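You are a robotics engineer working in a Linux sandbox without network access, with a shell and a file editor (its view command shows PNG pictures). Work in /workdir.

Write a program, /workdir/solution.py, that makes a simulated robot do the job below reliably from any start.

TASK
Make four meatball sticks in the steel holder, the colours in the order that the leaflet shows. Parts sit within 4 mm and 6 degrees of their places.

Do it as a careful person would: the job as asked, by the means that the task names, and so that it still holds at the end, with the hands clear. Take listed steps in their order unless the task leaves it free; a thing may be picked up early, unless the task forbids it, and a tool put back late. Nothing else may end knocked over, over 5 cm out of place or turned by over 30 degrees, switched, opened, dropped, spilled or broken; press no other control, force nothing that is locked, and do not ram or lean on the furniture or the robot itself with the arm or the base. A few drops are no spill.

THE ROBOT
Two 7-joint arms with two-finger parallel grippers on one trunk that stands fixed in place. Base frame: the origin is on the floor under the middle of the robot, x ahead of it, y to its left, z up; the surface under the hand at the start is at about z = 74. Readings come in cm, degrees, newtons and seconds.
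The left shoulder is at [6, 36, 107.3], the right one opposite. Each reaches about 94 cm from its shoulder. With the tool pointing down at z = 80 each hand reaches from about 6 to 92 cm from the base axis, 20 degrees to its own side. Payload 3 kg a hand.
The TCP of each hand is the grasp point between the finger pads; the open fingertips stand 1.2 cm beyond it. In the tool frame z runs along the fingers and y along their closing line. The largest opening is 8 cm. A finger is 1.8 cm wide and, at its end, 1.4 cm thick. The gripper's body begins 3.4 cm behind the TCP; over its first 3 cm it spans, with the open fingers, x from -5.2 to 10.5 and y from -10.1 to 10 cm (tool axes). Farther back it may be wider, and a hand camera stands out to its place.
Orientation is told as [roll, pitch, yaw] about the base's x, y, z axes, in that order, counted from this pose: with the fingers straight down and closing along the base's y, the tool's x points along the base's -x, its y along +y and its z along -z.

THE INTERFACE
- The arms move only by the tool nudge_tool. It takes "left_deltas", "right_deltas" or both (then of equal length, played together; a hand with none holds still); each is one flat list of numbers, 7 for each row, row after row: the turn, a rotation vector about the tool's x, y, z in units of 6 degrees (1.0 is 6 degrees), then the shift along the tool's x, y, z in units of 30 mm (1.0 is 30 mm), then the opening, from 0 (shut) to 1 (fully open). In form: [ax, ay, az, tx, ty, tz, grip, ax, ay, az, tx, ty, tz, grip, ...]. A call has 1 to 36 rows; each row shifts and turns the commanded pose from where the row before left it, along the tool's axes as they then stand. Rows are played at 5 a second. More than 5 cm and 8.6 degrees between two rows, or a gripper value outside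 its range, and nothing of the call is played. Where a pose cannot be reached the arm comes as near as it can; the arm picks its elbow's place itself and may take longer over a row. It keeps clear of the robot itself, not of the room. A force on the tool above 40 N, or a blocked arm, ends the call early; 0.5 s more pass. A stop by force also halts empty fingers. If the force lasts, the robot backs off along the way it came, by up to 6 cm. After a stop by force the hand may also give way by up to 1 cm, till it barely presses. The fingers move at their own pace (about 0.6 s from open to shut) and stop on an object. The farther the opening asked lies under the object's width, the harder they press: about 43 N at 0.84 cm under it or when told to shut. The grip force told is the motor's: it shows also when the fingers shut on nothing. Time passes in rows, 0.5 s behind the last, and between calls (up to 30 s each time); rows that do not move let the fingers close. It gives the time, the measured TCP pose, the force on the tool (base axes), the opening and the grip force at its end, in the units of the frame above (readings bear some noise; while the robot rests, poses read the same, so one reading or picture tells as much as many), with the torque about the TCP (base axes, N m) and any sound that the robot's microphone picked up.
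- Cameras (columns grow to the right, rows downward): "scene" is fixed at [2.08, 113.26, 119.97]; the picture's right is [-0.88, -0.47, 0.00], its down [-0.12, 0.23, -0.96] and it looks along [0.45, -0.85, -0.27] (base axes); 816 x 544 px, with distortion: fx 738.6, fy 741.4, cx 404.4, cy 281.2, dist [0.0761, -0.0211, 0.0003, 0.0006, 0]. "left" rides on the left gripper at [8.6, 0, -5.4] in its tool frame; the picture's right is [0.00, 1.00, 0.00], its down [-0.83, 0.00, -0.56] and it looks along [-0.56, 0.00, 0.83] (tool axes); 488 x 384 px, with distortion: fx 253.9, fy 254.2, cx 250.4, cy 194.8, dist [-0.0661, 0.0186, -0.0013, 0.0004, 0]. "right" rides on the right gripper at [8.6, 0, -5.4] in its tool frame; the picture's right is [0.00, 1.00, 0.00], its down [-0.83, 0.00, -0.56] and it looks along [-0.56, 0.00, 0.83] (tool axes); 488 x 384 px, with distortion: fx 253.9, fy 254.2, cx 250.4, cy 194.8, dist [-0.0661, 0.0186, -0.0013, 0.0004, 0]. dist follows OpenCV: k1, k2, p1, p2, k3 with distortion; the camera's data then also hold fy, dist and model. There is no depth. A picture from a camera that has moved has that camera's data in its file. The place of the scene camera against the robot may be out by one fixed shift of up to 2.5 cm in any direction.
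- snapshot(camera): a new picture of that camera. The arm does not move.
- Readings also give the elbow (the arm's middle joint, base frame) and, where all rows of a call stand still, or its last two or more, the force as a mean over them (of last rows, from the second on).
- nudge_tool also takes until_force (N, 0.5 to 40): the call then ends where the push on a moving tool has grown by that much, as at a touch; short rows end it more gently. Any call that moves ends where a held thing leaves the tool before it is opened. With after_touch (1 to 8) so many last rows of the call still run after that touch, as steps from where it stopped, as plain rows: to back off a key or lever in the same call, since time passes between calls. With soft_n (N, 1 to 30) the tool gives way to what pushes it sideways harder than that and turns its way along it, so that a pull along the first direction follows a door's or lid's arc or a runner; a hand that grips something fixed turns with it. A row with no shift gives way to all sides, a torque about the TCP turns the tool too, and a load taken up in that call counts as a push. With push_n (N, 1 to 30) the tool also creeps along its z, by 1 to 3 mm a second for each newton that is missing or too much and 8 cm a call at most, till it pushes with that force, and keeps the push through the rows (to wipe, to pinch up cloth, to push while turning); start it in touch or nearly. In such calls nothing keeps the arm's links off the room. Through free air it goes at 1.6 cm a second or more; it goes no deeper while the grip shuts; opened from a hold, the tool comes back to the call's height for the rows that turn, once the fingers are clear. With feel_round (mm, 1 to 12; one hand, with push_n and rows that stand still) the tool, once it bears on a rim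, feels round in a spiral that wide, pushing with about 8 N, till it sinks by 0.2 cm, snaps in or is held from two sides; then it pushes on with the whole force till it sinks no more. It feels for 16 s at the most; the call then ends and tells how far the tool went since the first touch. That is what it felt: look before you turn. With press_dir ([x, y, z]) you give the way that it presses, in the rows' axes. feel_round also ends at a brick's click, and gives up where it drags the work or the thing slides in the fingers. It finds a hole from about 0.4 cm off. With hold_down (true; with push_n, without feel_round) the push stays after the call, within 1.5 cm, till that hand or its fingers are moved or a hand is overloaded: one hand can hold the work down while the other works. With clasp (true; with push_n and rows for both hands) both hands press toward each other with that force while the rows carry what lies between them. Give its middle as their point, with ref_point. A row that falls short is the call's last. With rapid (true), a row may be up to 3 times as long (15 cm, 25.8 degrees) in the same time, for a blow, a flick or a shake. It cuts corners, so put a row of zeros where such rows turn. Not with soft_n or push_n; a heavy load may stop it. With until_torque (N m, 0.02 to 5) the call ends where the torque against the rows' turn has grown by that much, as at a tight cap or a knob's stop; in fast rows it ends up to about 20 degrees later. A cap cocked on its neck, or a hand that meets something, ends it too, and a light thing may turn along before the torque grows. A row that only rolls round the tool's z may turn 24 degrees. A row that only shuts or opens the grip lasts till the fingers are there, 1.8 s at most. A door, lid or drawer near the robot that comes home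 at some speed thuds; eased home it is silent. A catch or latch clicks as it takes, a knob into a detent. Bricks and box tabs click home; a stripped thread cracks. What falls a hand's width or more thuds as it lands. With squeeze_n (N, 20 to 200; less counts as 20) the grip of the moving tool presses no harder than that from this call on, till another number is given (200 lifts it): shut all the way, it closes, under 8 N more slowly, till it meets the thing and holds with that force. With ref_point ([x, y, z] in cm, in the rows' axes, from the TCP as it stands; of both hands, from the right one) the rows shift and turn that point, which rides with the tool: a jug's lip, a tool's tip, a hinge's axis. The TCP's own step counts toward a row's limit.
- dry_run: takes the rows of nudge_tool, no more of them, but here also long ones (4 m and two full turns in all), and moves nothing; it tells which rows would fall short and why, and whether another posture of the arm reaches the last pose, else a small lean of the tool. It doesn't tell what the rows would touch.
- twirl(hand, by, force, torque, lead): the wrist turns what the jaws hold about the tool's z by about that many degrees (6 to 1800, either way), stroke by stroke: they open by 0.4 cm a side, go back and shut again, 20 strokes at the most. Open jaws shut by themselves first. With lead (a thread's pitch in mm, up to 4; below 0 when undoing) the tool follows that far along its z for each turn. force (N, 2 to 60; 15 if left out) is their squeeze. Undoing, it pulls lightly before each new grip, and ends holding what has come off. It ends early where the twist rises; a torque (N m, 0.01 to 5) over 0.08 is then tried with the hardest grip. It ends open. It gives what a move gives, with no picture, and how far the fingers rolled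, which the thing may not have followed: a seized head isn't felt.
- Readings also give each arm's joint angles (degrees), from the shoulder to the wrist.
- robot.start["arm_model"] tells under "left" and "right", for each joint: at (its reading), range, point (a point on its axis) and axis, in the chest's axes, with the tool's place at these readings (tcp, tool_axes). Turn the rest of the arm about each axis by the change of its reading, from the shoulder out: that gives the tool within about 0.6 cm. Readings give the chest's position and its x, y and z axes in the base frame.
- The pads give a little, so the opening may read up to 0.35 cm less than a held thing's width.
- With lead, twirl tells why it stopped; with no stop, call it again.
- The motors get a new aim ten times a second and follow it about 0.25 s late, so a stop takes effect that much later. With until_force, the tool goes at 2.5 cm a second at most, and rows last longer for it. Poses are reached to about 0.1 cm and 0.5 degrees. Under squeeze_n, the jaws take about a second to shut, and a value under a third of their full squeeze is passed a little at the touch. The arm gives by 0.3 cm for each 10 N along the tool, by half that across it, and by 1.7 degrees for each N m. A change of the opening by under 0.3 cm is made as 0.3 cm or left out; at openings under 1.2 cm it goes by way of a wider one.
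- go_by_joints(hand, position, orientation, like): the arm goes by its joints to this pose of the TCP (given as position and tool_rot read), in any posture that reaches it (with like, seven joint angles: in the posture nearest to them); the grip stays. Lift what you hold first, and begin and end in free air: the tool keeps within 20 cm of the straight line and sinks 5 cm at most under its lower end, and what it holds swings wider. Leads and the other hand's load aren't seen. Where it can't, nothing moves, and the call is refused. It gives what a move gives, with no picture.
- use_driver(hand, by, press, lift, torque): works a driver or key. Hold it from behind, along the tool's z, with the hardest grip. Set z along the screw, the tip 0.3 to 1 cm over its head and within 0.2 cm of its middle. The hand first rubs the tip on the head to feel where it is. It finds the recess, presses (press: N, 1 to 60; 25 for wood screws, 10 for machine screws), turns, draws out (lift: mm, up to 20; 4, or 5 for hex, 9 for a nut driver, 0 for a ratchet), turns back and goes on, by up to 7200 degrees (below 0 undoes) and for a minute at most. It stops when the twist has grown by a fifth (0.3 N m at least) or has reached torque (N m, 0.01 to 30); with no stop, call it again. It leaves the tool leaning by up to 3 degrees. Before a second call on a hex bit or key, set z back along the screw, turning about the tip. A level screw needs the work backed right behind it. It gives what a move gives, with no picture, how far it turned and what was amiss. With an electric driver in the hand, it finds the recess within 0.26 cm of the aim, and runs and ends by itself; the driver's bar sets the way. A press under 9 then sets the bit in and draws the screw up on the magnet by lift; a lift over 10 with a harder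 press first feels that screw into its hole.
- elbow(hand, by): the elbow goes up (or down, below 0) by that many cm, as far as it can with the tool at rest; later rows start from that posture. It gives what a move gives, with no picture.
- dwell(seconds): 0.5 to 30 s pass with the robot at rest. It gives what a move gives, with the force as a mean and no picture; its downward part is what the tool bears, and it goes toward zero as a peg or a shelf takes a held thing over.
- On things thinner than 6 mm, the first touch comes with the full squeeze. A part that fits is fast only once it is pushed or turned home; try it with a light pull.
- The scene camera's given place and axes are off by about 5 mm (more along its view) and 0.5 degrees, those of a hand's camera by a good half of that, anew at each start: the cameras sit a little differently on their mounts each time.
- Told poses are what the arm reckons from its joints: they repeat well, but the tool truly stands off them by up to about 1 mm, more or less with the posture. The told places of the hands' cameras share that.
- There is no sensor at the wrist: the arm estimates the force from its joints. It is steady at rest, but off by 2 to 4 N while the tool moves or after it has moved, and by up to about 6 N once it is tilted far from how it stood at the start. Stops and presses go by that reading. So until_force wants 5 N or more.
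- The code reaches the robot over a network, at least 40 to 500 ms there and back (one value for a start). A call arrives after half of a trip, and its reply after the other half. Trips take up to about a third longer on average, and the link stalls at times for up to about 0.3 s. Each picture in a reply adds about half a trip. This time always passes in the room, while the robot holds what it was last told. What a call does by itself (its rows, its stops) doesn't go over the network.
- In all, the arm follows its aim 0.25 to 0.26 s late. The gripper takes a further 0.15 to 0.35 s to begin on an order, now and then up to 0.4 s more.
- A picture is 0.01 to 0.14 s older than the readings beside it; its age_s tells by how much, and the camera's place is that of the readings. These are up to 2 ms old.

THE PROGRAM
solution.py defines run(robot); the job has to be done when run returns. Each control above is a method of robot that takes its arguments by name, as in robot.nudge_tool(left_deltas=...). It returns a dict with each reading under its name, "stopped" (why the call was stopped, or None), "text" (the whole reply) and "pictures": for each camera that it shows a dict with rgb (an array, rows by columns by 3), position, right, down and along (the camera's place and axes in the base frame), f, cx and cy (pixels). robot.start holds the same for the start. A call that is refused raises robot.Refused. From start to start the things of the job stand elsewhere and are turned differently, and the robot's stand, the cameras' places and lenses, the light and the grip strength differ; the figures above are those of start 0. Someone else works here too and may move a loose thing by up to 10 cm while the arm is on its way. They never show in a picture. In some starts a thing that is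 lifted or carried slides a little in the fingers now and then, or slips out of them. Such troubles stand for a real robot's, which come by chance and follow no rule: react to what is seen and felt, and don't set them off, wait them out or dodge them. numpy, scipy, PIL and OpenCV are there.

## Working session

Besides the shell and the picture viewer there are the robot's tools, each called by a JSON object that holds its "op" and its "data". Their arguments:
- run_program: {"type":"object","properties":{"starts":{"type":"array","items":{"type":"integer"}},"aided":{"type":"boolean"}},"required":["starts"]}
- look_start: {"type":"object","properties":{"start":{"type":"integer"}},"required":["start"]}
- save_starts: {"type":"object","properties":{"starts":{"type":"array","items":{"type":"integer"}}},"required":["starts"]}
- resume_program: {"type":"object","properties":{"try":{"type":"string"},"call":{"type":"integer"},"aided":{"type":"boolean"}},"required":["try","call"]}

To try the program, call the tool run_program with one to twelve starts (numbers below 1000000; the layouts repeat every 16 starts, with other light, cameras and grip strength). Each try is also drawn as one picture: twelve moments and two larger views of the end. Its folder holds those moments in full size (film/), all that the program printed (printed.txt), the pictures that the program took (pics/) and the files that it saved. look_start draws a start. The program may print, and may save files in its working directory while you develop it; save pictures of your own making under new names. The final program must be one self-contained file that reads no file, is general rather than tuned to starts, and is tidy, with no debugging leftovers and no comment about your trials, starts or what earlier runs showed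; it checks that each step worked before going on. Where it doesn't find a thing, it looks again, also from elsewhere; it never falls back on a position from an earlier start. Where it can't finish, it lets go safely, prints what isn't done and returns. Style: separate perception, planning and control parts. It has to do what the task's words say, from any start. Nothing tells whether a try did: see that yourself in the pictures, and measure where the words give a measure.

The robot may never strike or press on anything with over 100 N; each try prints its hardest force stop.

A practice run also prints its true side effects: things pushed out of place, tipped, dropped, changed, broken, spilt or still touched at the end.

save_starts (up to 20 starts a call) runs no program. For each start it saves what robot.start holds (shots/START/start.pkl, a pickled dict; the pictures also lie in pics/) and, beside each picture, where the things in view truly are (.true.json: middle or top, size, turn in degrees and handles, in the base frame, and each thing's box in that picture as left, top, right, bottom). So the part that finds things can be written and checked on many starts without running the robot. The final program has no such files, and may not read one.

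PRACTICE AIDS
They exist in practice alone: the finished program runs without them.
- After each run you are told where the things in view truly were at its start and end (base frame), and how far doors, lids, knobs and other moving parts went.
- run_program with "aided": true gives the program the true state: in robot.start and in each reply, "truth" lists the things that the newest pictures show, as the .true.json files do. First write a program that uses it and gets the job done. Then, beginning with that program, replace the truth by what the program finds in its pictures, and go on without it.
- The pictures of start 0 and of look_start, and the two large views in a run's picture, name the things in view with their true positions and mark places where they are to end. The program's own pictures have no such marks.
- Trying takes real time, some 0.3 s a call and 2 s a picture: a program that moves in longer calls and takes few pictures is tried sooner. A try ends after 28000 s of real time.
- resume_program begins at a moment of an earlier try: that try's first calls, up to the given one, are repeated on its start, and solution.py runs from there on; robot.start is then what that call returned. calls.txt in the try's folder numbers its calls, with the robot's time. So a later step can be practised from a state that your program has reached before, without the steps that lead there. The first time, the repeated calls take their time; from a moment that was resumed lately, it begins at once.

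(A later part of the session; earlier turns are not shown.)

View /workdir/v/crop0.png

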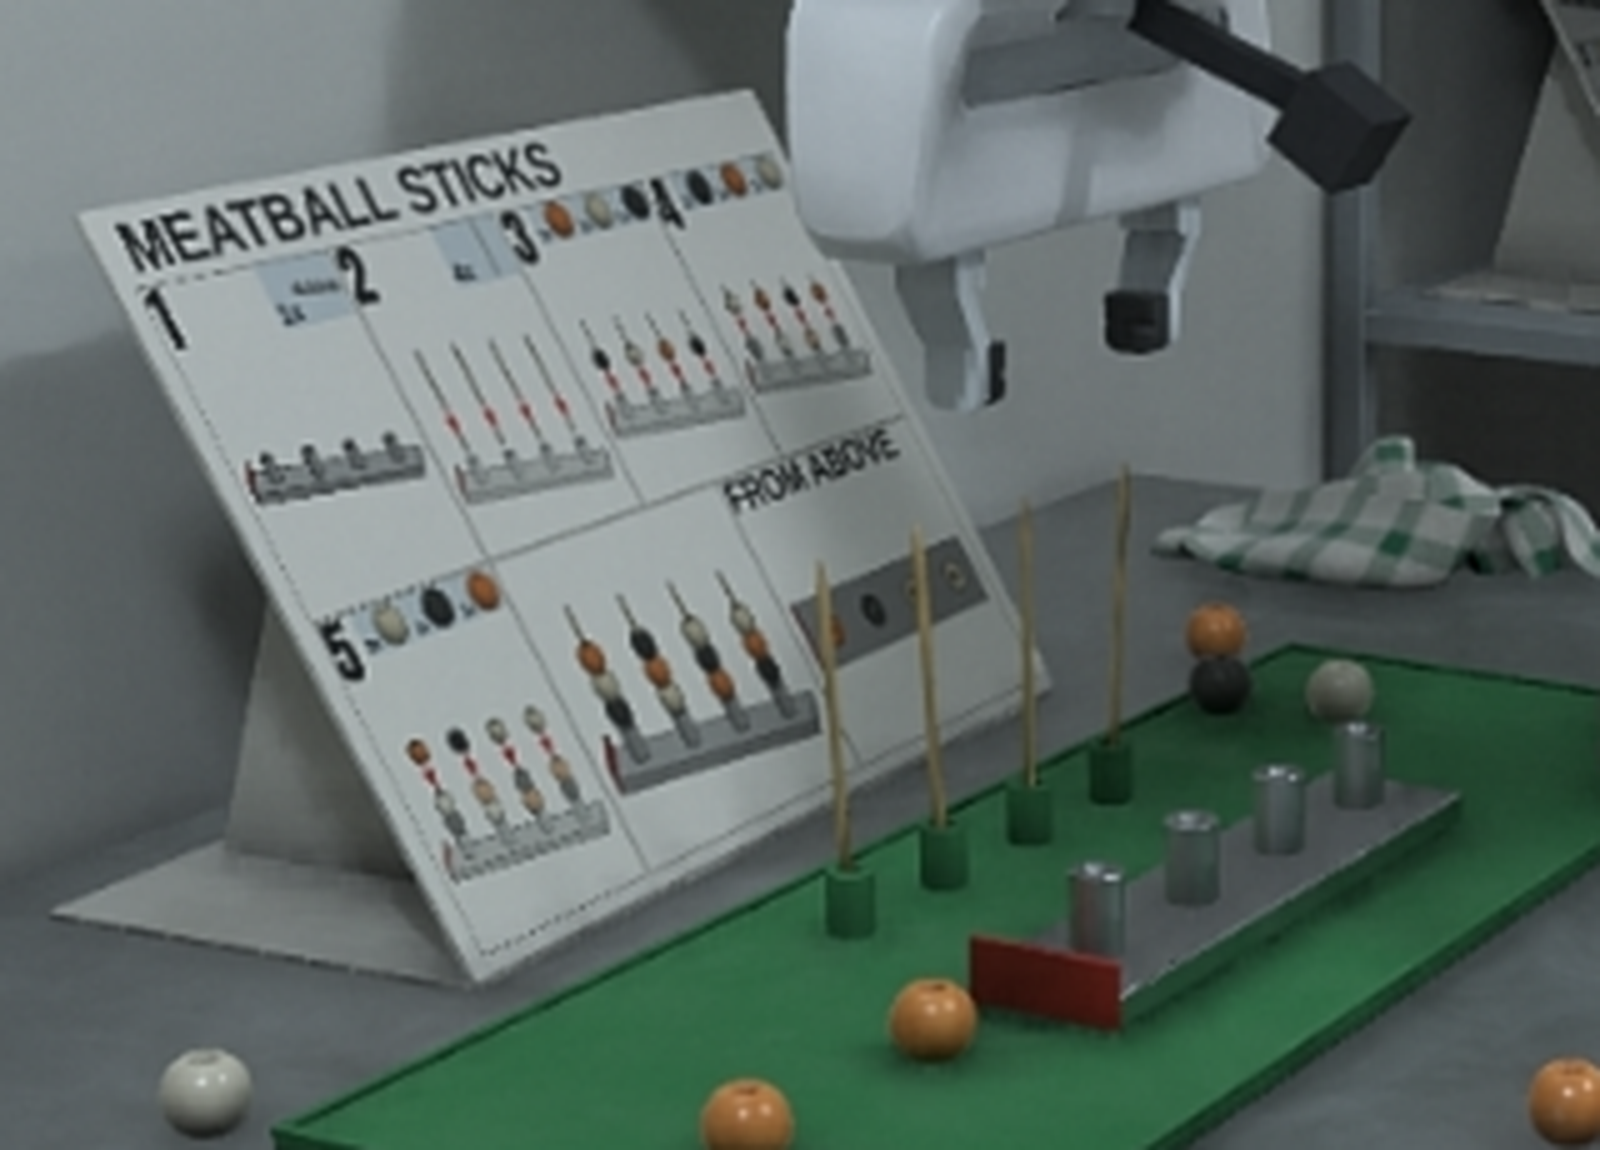

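View /workdir/v/scenes0.png

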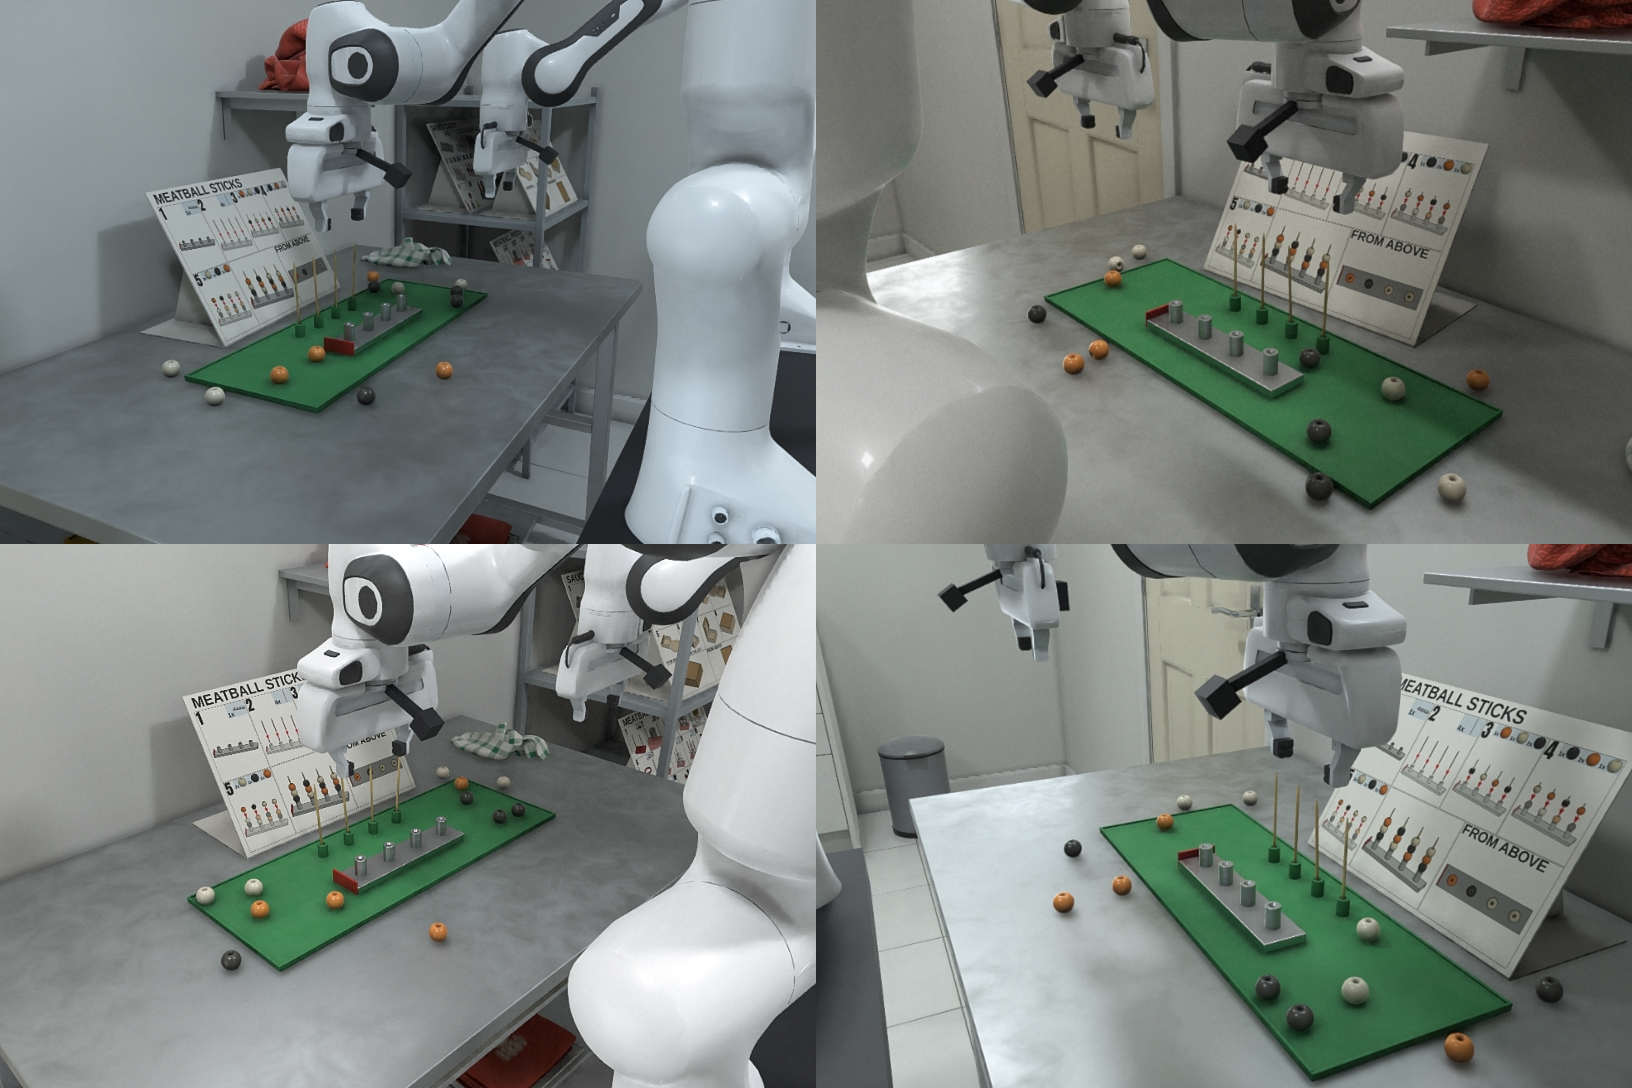

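View /workdir/v/scenes1.png

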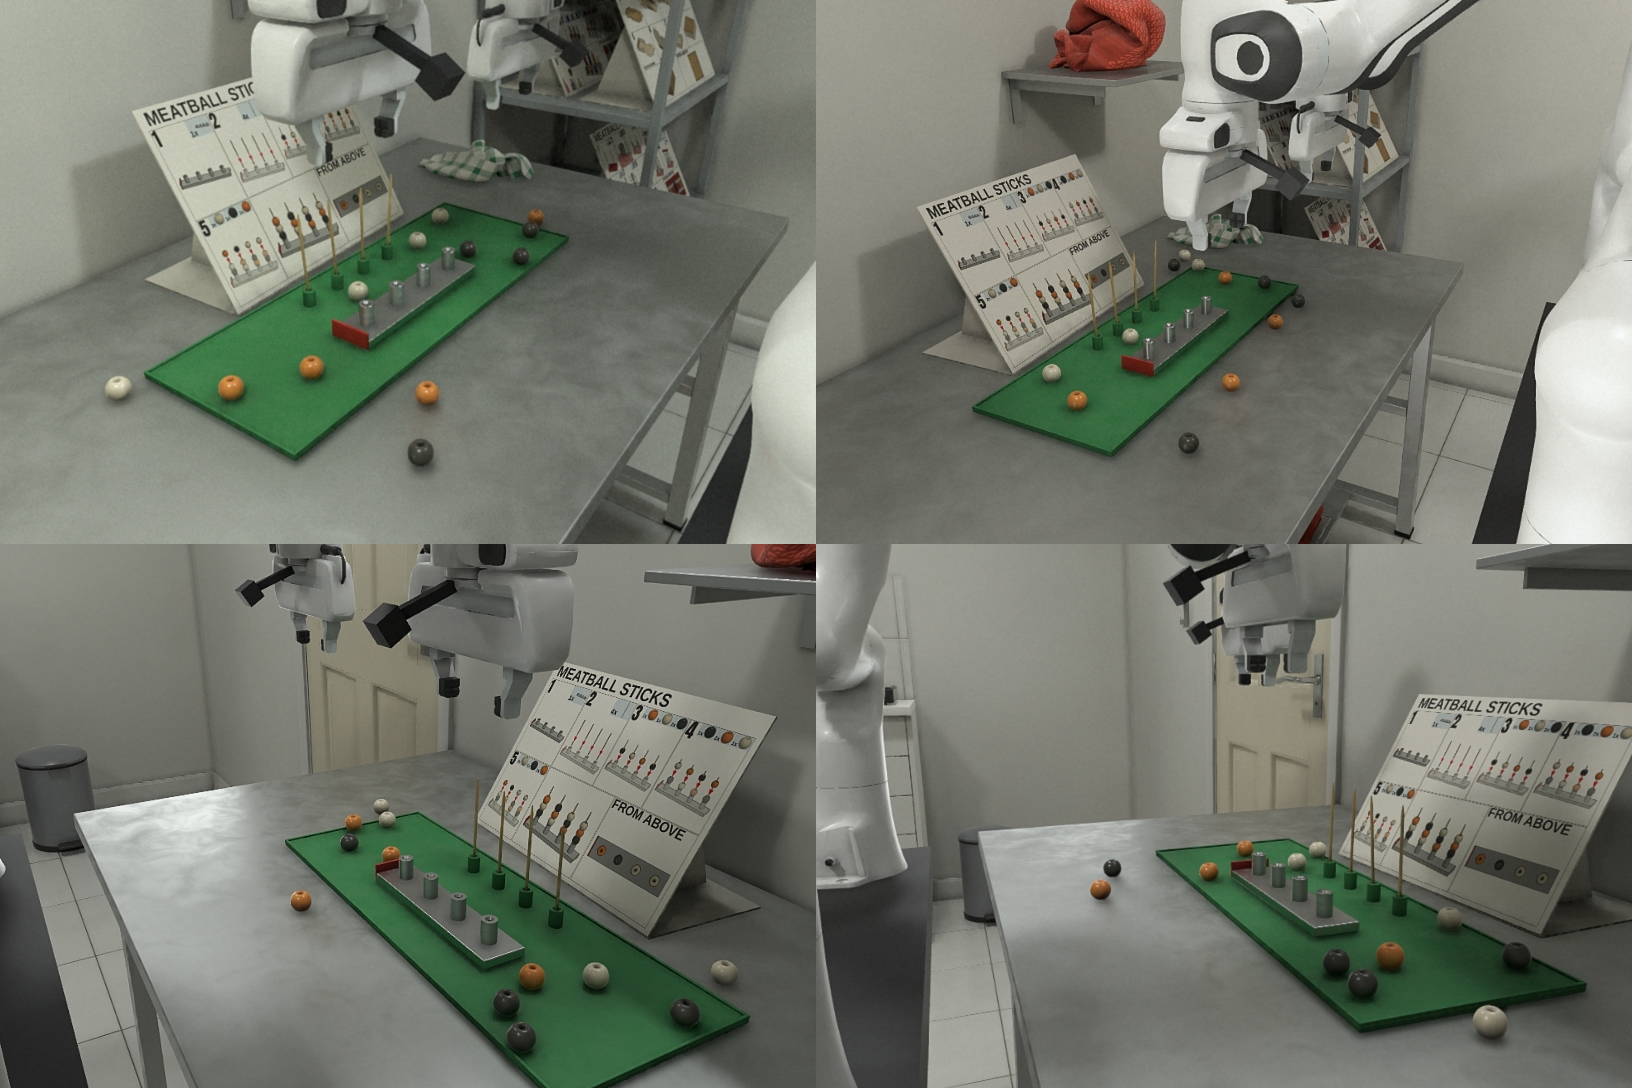

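View /workdir/v/scenes2.png

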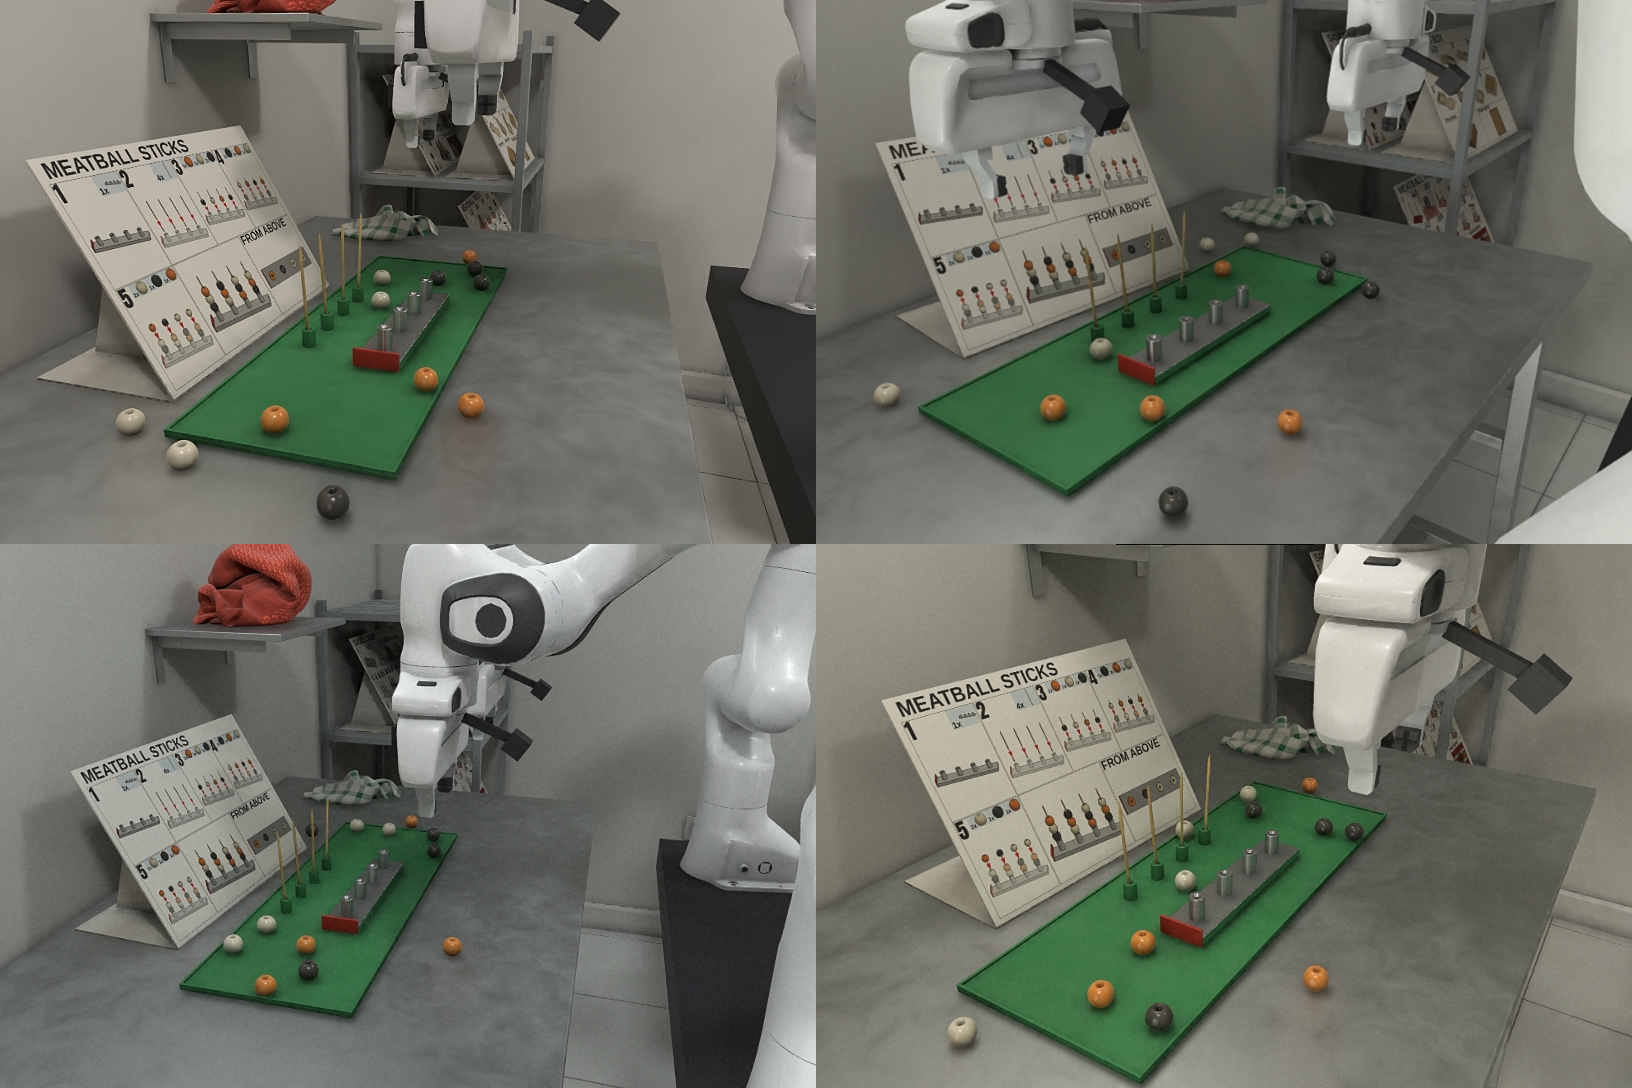

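View /workdir/v/scenes3.png

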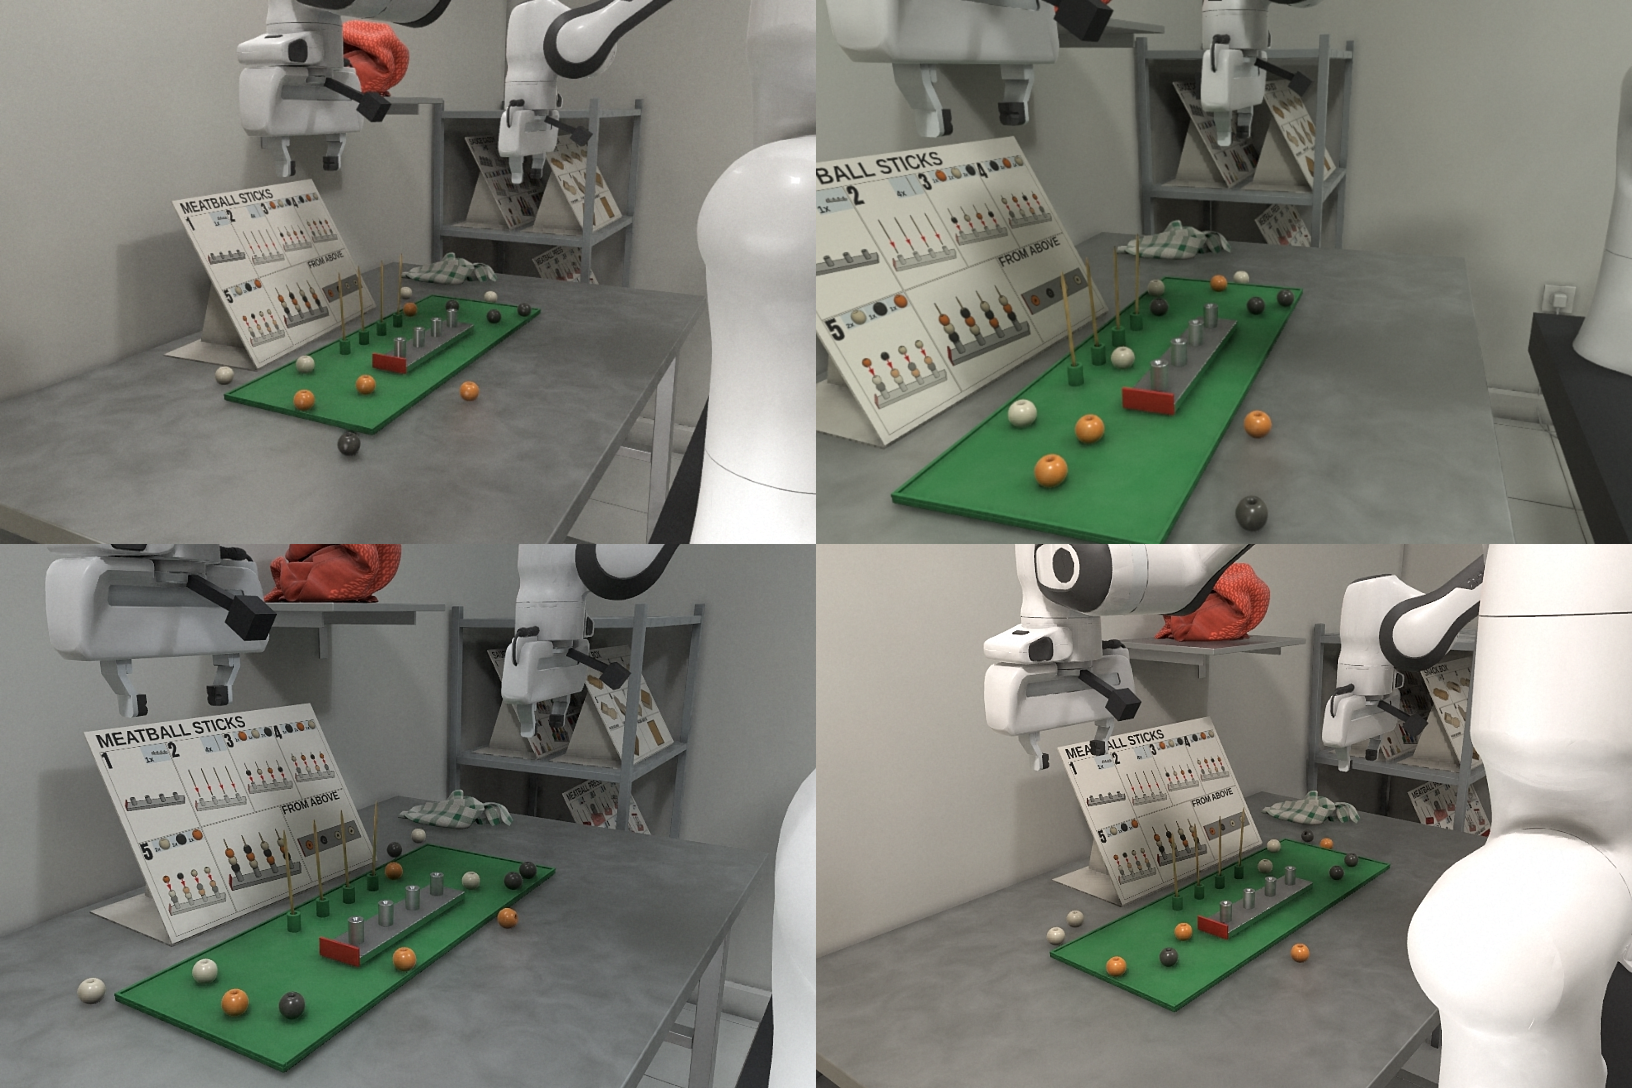

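```bash
cd /workdir; python3 -c "
import json,pickle
for s in range(16):
    d=pickle.load(open(f'shots/{s}/start.pkl','rb'))
    th={}
    for c in ['scene','left','right']:
        for t in json.load(open(f'shots/{s}/pics/000_{c}.true.json'))['things']:
            th[(t['name'],tuple(t['centre']))]=t
    print(s,'L',d['left_position'],d['left_tool_rot'],'R',d['right_position'],d['right_tool_rot'],'chest',d['chest position'], 'f',d['pictures']['left']['f'])
    print('   ',' '.join('%s(%.1f,%.1f,%.1f)'%(k[0].split()[1][0],*k[1]) for k in sorted(th)), [t['tilt'] for k,t in th.items() if 'stick' in k[0]])
"
```

```text
0 L [57.97, 23.91, 101.0] [0.0, 0.0, 0.0] R [51.15, -22.8, 99.89] [0.0, 0.0, 0.0] chest [-0.01, 0.02, 107.3] f 253.9
    s(76.4,-9.2,81.9) s(76.5,-2.7,81.9) s(76.9,3.3,81.9) s(76.9,9.3,81.9) b(52.6,26.3,75.2) b(58.9,-21.2,76.1) b(61.7,-27.5,76.1) b(79.2,-22.3,76.1) f(64.2,-35.8,75.2) f(71.9,37.0,75.2) f(74.0,-23.7,76.1) f(85.3,32.1,75.2) p(46.5,12.0,75.2) p(67.2,17.7,76.1) p(67.2,27.8,76.1) p(85.2,-32.2,75.2) [3, 3, 3, 3]
1 L [59.66, 23.72, 103.07] [0.0, 0.0, 0.0] R [59.28, -16.44, 102.09] [0.1, 0.2, -0.2] chest [-0.01, 0.01, 107.32] f 253.9
    s(71.5,-9.3,81.9) s(71.5,-2.7,81.9) s(72.0,3.3,81.9) s(72.0,9.3,81.9) b(47.6,27.6,75.2) b(49.7,-28.0,75.2) b(55.9,-22.4,76.1) b(67.4,-10.5,76.1) f(59.7,-36.9,75.2) f(67.7,36.1,75.3) f(69.5,-22.4,76.1) f(74.3,38.4,75.2) p(43.8,10.7,75.2) p(48.5,11.6,75.3) p(62.7,29.4,76.1) p(80.5,-27.4,75.2) [3, 3, 3, 3]
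2 L [54.75, 25.36, 105.31] [0.0, 0.0, 0.0] R [50.7, -19.66, 101.67] [0.0, 0.0, 0.0] chest [0.01, -0.0, 107.31] f 253.9
    s(81.4,-4.3,81.9) s(81.5,2.3,81.9) s(81.9,8.3,81.9) s(81.9,14.3,81.9) b(66.7,-22.5,76.1) b(67.5,-17.8,76.1) b(67.8,41.9,75.2) b(77.3,-19.4,76.1) f(77.7,-31.7,75.2) f(80.1,29.6,76.1) f(83.6,36.3,76.1) f(90.5,-26.6,75.2) p(51.5,16.4,75.2) p(67.9,22.7,76.1) p(74.2,32.5,76.1) p(82.6,-23.8,76.1) [3, 3, 3, 3]
3 L [41.98, 29.88, 106.76] [0.0, 0.0, 0.1] R [56.05, -18.42, 102.63] [0.0, 0.1, 0.1] chest [0.02, 0.01, 107.3] f 253.9
    s(71.4,-4.2,81.9) s(71.5,2.3,81.9) s(71.9,8.3,81.9) s(71.9,14.3,81.9) b(45.4,31.6,75.2) b(54.0,-15.5,76.1) b(54.4,-21.4,76.1) b(82.0,-27.9,75.2) f(62.2,-20.0,76.1) f(69.0,42.0,75.2) f(71.1,-10.3,76.1) f(80.7,38.6,75.2) p(39.5,14.9,75.2) p(48.2,16.1,75.2) p(61.6,33.0,76.1) p(66.5,-31.0,75.2) [3, 3, 3, 3]
4 L [50.15, 28.58, 107.2] [0.0, 0.0, 0.0] R [59.71, -18.86, 99.74] [0.0, 0.0, 0.0] chest [0.02, 0.0, 107.3] f 253.9
    s(71.4,-4.3,81.9) s(71.5,2.3,81.9) s(71.9,8.3,81.9) s(71.9,14.3,81.9) b(41.3,30.0,75.2) b(53.7,-14.8,76.1) b(57.2,-24.4,76.1) b(61.7,-12.1,76.1) f(67.2,8.7,76.1) f(70.0,-9.9,76.1) f(72.5,-20.3,76.1) f(76.2,41.7,75.2) p(46.4,21.4,75.2) p(59.6,-31.4,75.2) p(59.9,26.4,76.1) p(64.7,34.8,76.1) [3, 3, 3, 3]
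5 L [50.2, 23.2, 105.44] [0.0, 0.0, 0.1] R [56.22, -25.87, 101.44] [0.0, 0.0, 0.1] chest [0.0, -0.02, 107.3] f 253.9
    s(81.4,-9.2,81.9) s(81.5,-2.7,81.9) s(81.9,3.3,81.9) s(81.9,9.3,81.9) b(53.5,26.5,75.2) b(58.6,-25.0,75.3) b(67.6,-28.8,76.1) b(90.5,-30.7,75.2) f(77.8,4.8,76.1) f(81.5,21.2,76.1) f(84.5,-31.0,76.1) f(91.5,-36.9,75.2) p(55.8,9.4,75.2) p(58.6,-14.0,75.2) p(72.8,25.9,76.1) p(75.8,-27.1,76.1) [3, 3, 3, 3]
6 L [57.63, 20.81, 106.28] [0.0, 0.0, 0.0] R [53.47, -25.37, 107.73] [0.0, 0.0, 0.1] chest [0.01, -0.0, 107.3] f 253.9
    s(71.4,-19.3,81.9) s(72.0,-12.7,81.9) s(72.0,-6.7,81.9) s(72.0,-0.7,81.9) b(53.3,-35.3,76.1) b(55.4,-30.2,76.1) b(59.2,14.8,76.1) b(70.1,-40.3,76.1) f(66.9,-31.1,76.1) f(68.8,20.0,76.1) f(71.9,28.0,75.2) f(80.8,-36.7,75.2) p(46.0,2.5,75.2) p(60.7,-27.8,76.1) p(62.5,7.3,76.1) p(63.3,21.6,76.2) [3, 3, 3, 3]
7 L [65.78, 18.3, 103.6] [0.0, 0.0, 0.0] R [50.83, -21.16, 105.93] [0.0, 0.0, 0.1] chest [0.01, 0.01, 107.31] f 253.9
    s(71.4,-14.2,81.9) s(71.4,-7.7,81.9) s(72.0,-1.7,81.9) s(72.0,4.3,81.9) b(42.4,19.3,75.2) b(55.1,-32.8,76.1) b(55.3,-27.5,76.1) b(73.4,-32.2,76.1) f(62.3,-41.6,75.2) f(68.9,9.1,76.1) f(74.2,-20.5,76.1) f(75.4,14.7,76.1) p(38.5,8.8,75.2) p(54.5,8.8,76.1) p(61.3,-27.9,76.1) p(64.7,19.8,76.1) [3, 3, 3, 3]
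8 L [47.03, 24.68, 107.62] [0.0, 0.0, 0.0] R [65.67, -23.4, 99.18] [0.0, 0.0, 0.1] chest [0.01, 0.0, 107.29] f 253.9
    s(71.4,-9.2,81.9) s(71.5,-2.7,81.9) s(71.9,3.3,81.9) s(71.9,9.3,81.9) b(54.1,-20.4,76.1) b(55.4,38.8,75.2) b(56.7,-27.5,76.1) b(61.6,-20.5,76.1) f(67.2,-7.1,76.1) f(70.6,-17.5,76.1) f(72.0,36.5,75.2) f(80.7,32.9,75.2) p(47.6,18.9,75.2) p(53.5,16.1,76.1) p(59.6,-36.9,75.2) p(65.9,29.4,76.1) [3, 3, 3, 3]
9 L [62.04, 13.61, 105.2] [0.0, 0.0, 0.1] R [50.32, -31.54, 103.17] [0.0, 0.0, 0.0] chest [-0.0, 0.02, 107.29] f 253.9
    s(76.4,-24.2,81.9) s(76.5,-17.7,81.9) s(76.9,-11.7,81.9) s(76.9,-5.7,81.9) b(47.1,13.2,75.2) b(54.2,-43.5,75.3) b(61.7,-42.5,76.1) b(66.1,-51.5,75.2) f(73.2,-3.2,76.1) f(82.1,-51.1,75.2) f(86.6,18.7,75.2) f(87.0,-43.9,75.2) p(45.2,-4.8,75.2) p(58.5,3.3,76.1) p(67.7,9.9,76.1) p(76.8,-34.9,76.1) [3, 3, 3, 3]
10 L [47.46, 21.55, 103.61] [0.0, 0.0, 0.1] R [49.06, -19.8, 102.54] [0.0, -0.1, 0.1] chest [-0.03, -0.01, 107.31] f 253.9
    s(76.4,-14.2,81.9) s(76.5,-7.7,81.9) s(76.9,-1.7,81.9) s(76.9,4.3,81.9) b(58.7,-25.2,76.1) b(60.9,-33.5,76.1) b(65.4,21.5,76.1) b(86.7,-31.1,75.2) f(70.4,-33.7,76.1) f(76.8,11.0,76.1) f(77.7,-34.1,76.1) f(78.9,17.8,76.1) p(47.8,8.2,75.2) p(67.8,-41.8,75.2) p(68.4,15.2,76.1) p(69.4,26.6,76.1) [3, 3, 3, 3]
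11 L [40.56, 6.33, 106.78] [0.0, 0.0, 0.1] R [59.46, -35.26, 108.43] [0.0, 0.0, 0.0] chest [0.02, 0.0, 107.31] f 253.9
    s(76.4,-24.2,81.9) s(76.4,-17.7,81.9) s(77.0,-11.7,81.9) s(77.0,-5.7,81.9) b(58.1,-37.2,76.2) b(59.3,11.4,76.1) b(62.7,-36.3,76.1) b(74.8,-35.7,76.1) f(71.8,-11.7,76.1) f(75.3,22.5,75.2) f(78.6,-40.6,76.1) f(80.3,-23.9,76.1) p(48.8,-3.6,75.2) p(66.6,11.8,76.1) p(68.3,2.3,76.1) p(72.2,-51.3,75.2) [3, 3, 3, 3]
12 L [59.61, 23.83, 108.44] [0.0, 0.0, 0.1] R [50.5, -28.56, 103.5] [0.0, 0.1, 0.0] chest [0.0, 0.01, 107.3] f 253.9
    s(71.4,-19.2,81.9) s(71.4,-12.7,81.9) s(72.0,-6.7,81.9) s(72.0,-0.7,81.9) b(51.9,28.2,75.2) b(53.3,-37.4,76.1) b(56.7,-30.0,76.1) b(66.9,-32.9,76.1) f(64.1,-46.3,75.2) f(72.2,9.5,76.1) f(81.6,17.4,75.2) f(82.2,-41.1,75.2) p(46.0,5.5,75.2) p(59.3,12.4,76.1) p(63.7,21.3,76.1) p(73.2,-26.7,76.1) [3, 3, 3, 3]
13 L [66.31, 14.56, 107.45] [0.0, 0.0, 0.0] R [60.06, -34.61, 101.81] [0.0, 0.0, 0.0] chest [0.0, 0.01, 107.3] f 253.9
    s(71.4,-24.3,81.9) s(71.5,-17.7,81.9) s(71.9,-11.7,81.9) s(71.9,-5.7,81.9) b(45.6,12.2,75.2) b(53.1,-39.7,76.1) b(56.7,-35.0,76.1) b(70.7,-30.3,76.1) f(63.0,-50.0,75.2) f(68.2,-11.7,76.1) f(72.5,4.0,76.1) f(74.5,-38.6,76.1) p(48.5,-2.1,75.2) p(64.2,5.0,76.1) p(64.2,12.5,76.1) p(65.3,-43.8,76.1) [3, 3, 3, 3]
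14 L [61.31, 28.62, 108.7] [0.0, 0.0, 0.0] R [48.54, -22.27, 101.26] [0.0, 0.0, 0.1] chest [-0.0, 0.01, 107.29] f 253.9
    s(71.4,-14.2,81.9) s(72.0,-7.7,81.9) s(72.0,-1.7,81.9) s(72.0,4.3,81.9) b(53.9,-26.3,76.1) b(54.0,-32.0,76.1) b(57.1,20.7,76.1) b(79.5,-31.4,75.2) f(59.3,-22.7,76.1) f(70.7,20.3,76.1) f(79.1,29.0,75.2) f(80.5,-40.9,75.2) p(49.0,-14.4,75.3) p(53.1,5.4,76.2) p(62.6,23.5,76.1) p(71.8,-19.9,76.1) [3, 3, 3, 3]
15 L [62.31, 29.14, 109.08] [0.0, 0.1, 0.1] R [50.21, -23.23, 100.58] [0.0, 0.0, 0.0] chest [-0.0, -0.0, 107.31] f 253.9
    s(71.4,-19.3,81.9) s(71.5,-12.7,81.9) s(71.9,-6.7,81.9) s(71.9,-0.7,81.9) b(56.7,-30.0,76.1) b(57.7,-37.8,76.1) b(60.0,14.6,76.1) b(73.3,-46.9,75.3) f(69.2,-24.3,76.1) f(74.3,-35.0,76.1) f(79.7,19.1,75.2) f(82.1,13.0,75.2) p(46.3,0.2,75.2) p(63.6,7.0,76.1) p(64.1,21.3,76.1) p(67.3,-44.8,75.2) [3, 3, 3, 3]
```

```bash
cd /workdir; python3 -c "
import json,pickle
for s in range(16):
    th={}
    for c in ['scene','left','right']:
        for t in json.load(open(f'shots/{s}/pics/000_{c}.true.json'))['things']:
            th[(t['name'],tuple(t['centre']))]=t
    for k,t in th.items():
        if 'stick' not in k[0] and (t['tilt']!=0 or t['centre'][2] not in (75.2,76.1)): print(s,t)
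    print(s,[(t['yaw'],t['size']) for k,t in th.items() if 'stick' in k[0]])
"; python3 -c "
from PIL import Image
W=Image.new('RGB',(488*4,384*2))
for i,s in enumerate([0,1,6,14]):
    W.paste(Image.open(f'/workdir/shots/{s}/pics/000_left.png'),(i*488,0))
    W.paste(Image.open(f'/workdir/shots/{s}/pics/000_right.png'),(i*488,384))
W.save('/workdir/v/hands.png')
"
```

```text
0 [(-90.0, [0.4, 0.4, 14.0]), (-90.0, [0.4, 0.4, 14.0]), (-90.0, [0.4, 0.4, 14.0]), (-90.0, [0.4, 0.4, 14.0])]
1 {'name': 'pierced prawn ball', 'centre': [48.5, 11.6, 75.3], 'size': [2.8, 2.8, 2.4], 'yaw': 116.0, 'tilt': 104, 'foot_top_z': [73.2, 77.4], 'box': [492, -5, 503, 21]}
1 {'name': 'pierced fish ball', 'centre': [67.7, 36.1, 75.3], 'size': [2.8, 2.8, 2.4], 'yaw': 173.0, 'tilt': 104, 'foot_top_z': [73.2, 77.4]}
1 [(-90.0, [0.4, 0.4, 14.0]), (-90.0, [0.4, 0.4, 14.0]), (-90.0, [0.4, 0.4, 14.0]), (-90.0, [0.4, 0.4, 14.0])]
2 [(-90.0, [0.4, 0.4, 14.0]), (-90.0, [0.4, 0.4, 14.0]), (-90.0, [0.4, 0.4, 14.0]), (-90.0, [0.4, 0.4, 14.0])]
3 [(-90.0, [0.4, 0.4, 14.0]), (-90.0, [0.4, 0.4, 14.0]), (-90.0, [0.4, 0.4, 14.0]), (-90.0, [0.4, 0.4, 14.0])]
4 [(-90.0, [0.4, 0.4, 14.0]), (-90.0, [0.4, 0.4, 14.0]), (-90.0, [0.4, 0.4, 14.0]), (-90.0, [0.4, 0.4, 14.0])]
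5 {'name': 'pierced black meatball', 'centre': [58.6, -25.0, 75.3], 'size': [2.8, 2.8, 2.4], 'yaw': 97.0, 'tilt': 104, 'foot_top_z': [73.2, 77.4], 'box': [248, 115, 270, 136]}
5 [(-90.0, [0.4, 0.4, 14.0]), (-90.0, [0.4, 0.4, 14.0]), (-90.0, [0.4, 0.4, 14.0]), (-90.0, [0.4, 0.4, 14.0])]
6 {'name': 'pierced prawn ball', 'centre': [63.3, 21.6, 76.2], 'size': [2.8, 2.8, 2.4], 'yaw': -40.0, 'tilt': 4, 'foot_top_z': [74.8, 77.5]}
6 [(-90.0, [0.4, 0.4, 14.0]), (-90.0, [0.4, 0.4, 14.0]), (-90.0, [0.4, 0.4, 14.0]), (-90.0, [0.4, 0.4, 14.0])]
7 {'name': 'pierced fish ball', 'centre': [75.4, 14.7, 76.1], 'size': [2.8, 2.8, 2.4], 'yaw': 113.0, 'tilt': 1, 'foot_top_z': [74.9, 77.4], 'box': [426, 229, 443, 244]}
7 [(-90.0, [0.4, 0.4, 14.0]), (-90.0, [0.4, 0.4, 14.0]), (-90.0, [0.4, 0.4, 14.0]), (-90.0, [0.4, 0.4, 14.0])]
8 [(-90.0, [0.4, 0.4, 14.0]), (-90.0, [0.4, 0.4, 14.0]), (-90.0, [0.4, 0.4, 14.0]), (-90.0, [0.4, 0.4, 14.0])]
9 {'name': 'pierced black meatball', 'centre': [54.2, -43.5, 75.3], 'size': [2.8, 2.8, 2.4], 'yaw': 87.0, 'tilt': 76, 'foot_top_z': [73.2, 77.4], 'box': [151, 122, 172, 144]}
9 [(-90.0, [0.4, 0.4, 14.0]), (-90.0, [0.4, 0.4, 14.0]), (-90.0, [0.4, 0.4, 14.0]), (-90.0, [0.4, 0.4, 14.0])]
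10 [(-90.0, [0.4, 0.4, 14.0]), (-90.0, [0.4, 0.4, 14.0]), (-90.0, [0.4, 0.4, 14.0]), (-90.0, [0.4, 0.4, 14.0])]
11 {'name': 'pierced black meatball', 'centre': [58.1, -37.2, 76.2], 'size': [2.8, 2.8, 2.4], 'yaw': 140.0, 'tilt': 4, 'foot_top_z': [74.8, 77.5], 'box': [225, 70, 246, 92]}
11 {'name': 'pierced fish ball', 'centre': [80.3, -23.9, 76.1], 'size': [2.8, 2.8, 2.4], 'yaw': 171.0, 'tilt': 1, 'foot_top_z': [74.9, 77.4], 'box': [302, 201, 317, 217]}
11 [(-90.0, [0.4, 0.4, 14.0]), (-90.0, [0.4, 0.4, 14.0]), (-90.0, [0.4, 0.4, 14.0]), (-90.0, [0.4, 0.4, 14.0])]
12 {'name': 'pierced fish ball', 'centre': [81.6, 17.4, 75.2], 'size': [2.8, 2.8, 2.4], 'yaw': -158.0, 'tilt': 180, 'foot_top_z': [74.0, 76.4], 'box': [463, 254, 482, 269]}
12 [(-90.0, [0.4, 0.4, 14.0]), (-90.0, [0.4, 0.4, 14.0]), (-90.0, [0.4, 0.4, 14.0]), (-90.0, [0.4, 0.4, 14.0])]
13 {'name': 'pierced black meatball', 'centre': [53.1, -39.7, 76.1], 'size': [2.8, 2.8, 2.4], 'yaw': -29.0, 'tilt': 3, 'foot_top_z': [74.8, 77.5], 'box': [190, 31, 217, 60]}
13 [(-90.0, [0.4, 0.4, 14.0]), (-90.0, [0.4, 0.4, 14.0]), (-90.0, [0.4, 0.4, 14.0]), (-90.0, [0.4, 0.4, 14.0])]
14 {'name': 'pierced prawn ball', 'centre': [53.1, 5.4, 76.2], 'size': [2.8, 2.8, 2.4], 'yaw': 53.0, 'tilt': 4, 'foot_top_z': [74.8, 77.5], 'box': [444, 137, 470, 158]}
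14 {'name': 'pierced prawn ball', 'centre': [49.0, -14.4, 75.3], 'size': [2.8, 2.8, 2.4], 'yaw': 66.0, 'tilt': 76, 'foot_top_z': [73.2, 77.4], 'box': [303, 101, 327, 125]}
14 [(-90.0, [0.4, 0.4, 14.0]), (-90.0, [0.4, 0.4, 14.0]), (-90.0, [0.4, 0.4, 14.0]), (-90.0, [0.4, 0.4, 14.0])]
15 {'name': 'pierced black meatball', 'centre': [73.3, -46.9, 75.3], 'size': [2.8, 2.8, 2.4], 'yaw': 51.0, 'tilt': 132, 'foot_top_z': [73.1, 77.5], 'box': [103, 235, 121, 252]}
15 [(-90.0, [0.4, 0.4, 14.0]), (-90.0, [0.4, 0.4, 14.0]), (-90.0, [0.4, 0.4, 14.0]), (-90.0, [0.4, 0.4, 14.0])]
```

View /workdir/v/hands.png

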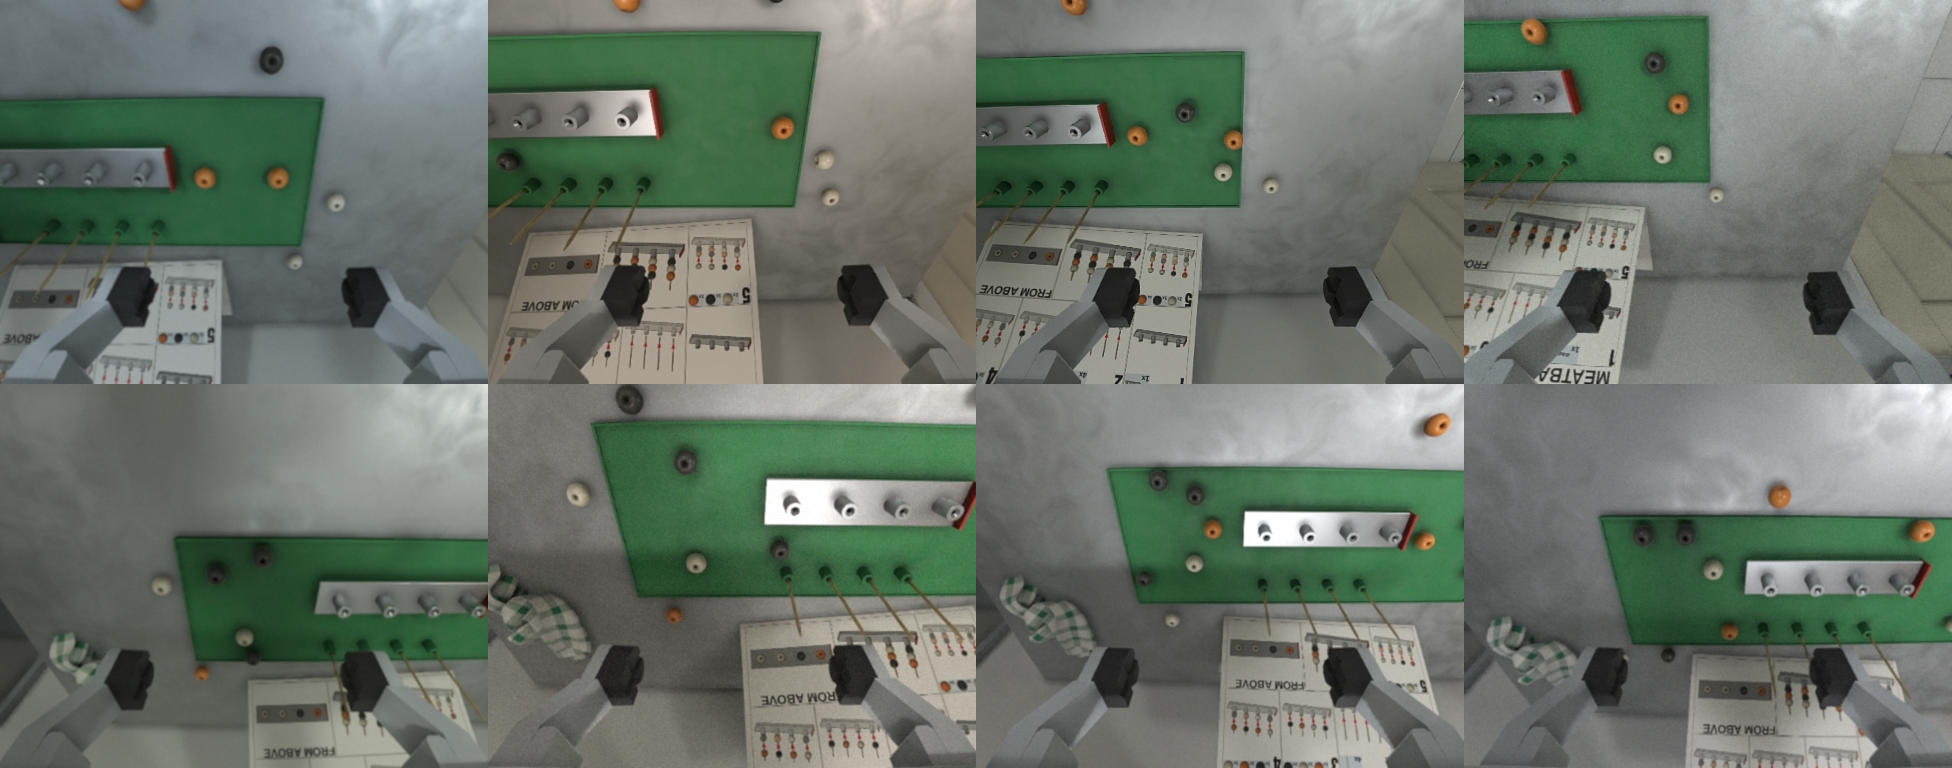

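{"op": "look_start", "data": {"start": 14}}

```text
time: 0.0
left_position: [61.31, 28.62, 108.7]
left_tool_rot: [0.0, 0.0, 0.0]
left_wrist_force: [0.0, 0.0, 0.0]
left_ft_torque: [0.0, 0.0, 0.0]
left_width: 8.01
left_grip_force: 0.0
left_joint angles: [3.6, 1.1, 4.1, 114.7, -0.1, 64.1, 7.7]
left_elbow: [14.81, 34.88, 138.7]
right_position: [48.54, -22.27, 101.26]
right_tool_rot: [0.0, 0.0, 0.1]
right_wrist_force: [0.0, 0.0, 0.0]
right_ft_torque: [0.0, 0.0, 0.0]
right_width: 8.01
right_grip_force: 0.0
right_joint angles: [10.4, -13.1, 7.4, 142.3, 2.2, 50.7, 16.2]
right_elbow: [6.61, -34.8, 139.9]
chest position: [-0.0, 0.01, 107.29]
chest axes: [[1.0, 0.0004, 0.0], [-0.0004, 1.0, 0.0], [0.0, 0.0, 1.0]]
pictures: runs/002_start14/pics/000_scene.png, runs/002_start14/pics/000_right.png, runs/002_start14/pics/000_left.png
```

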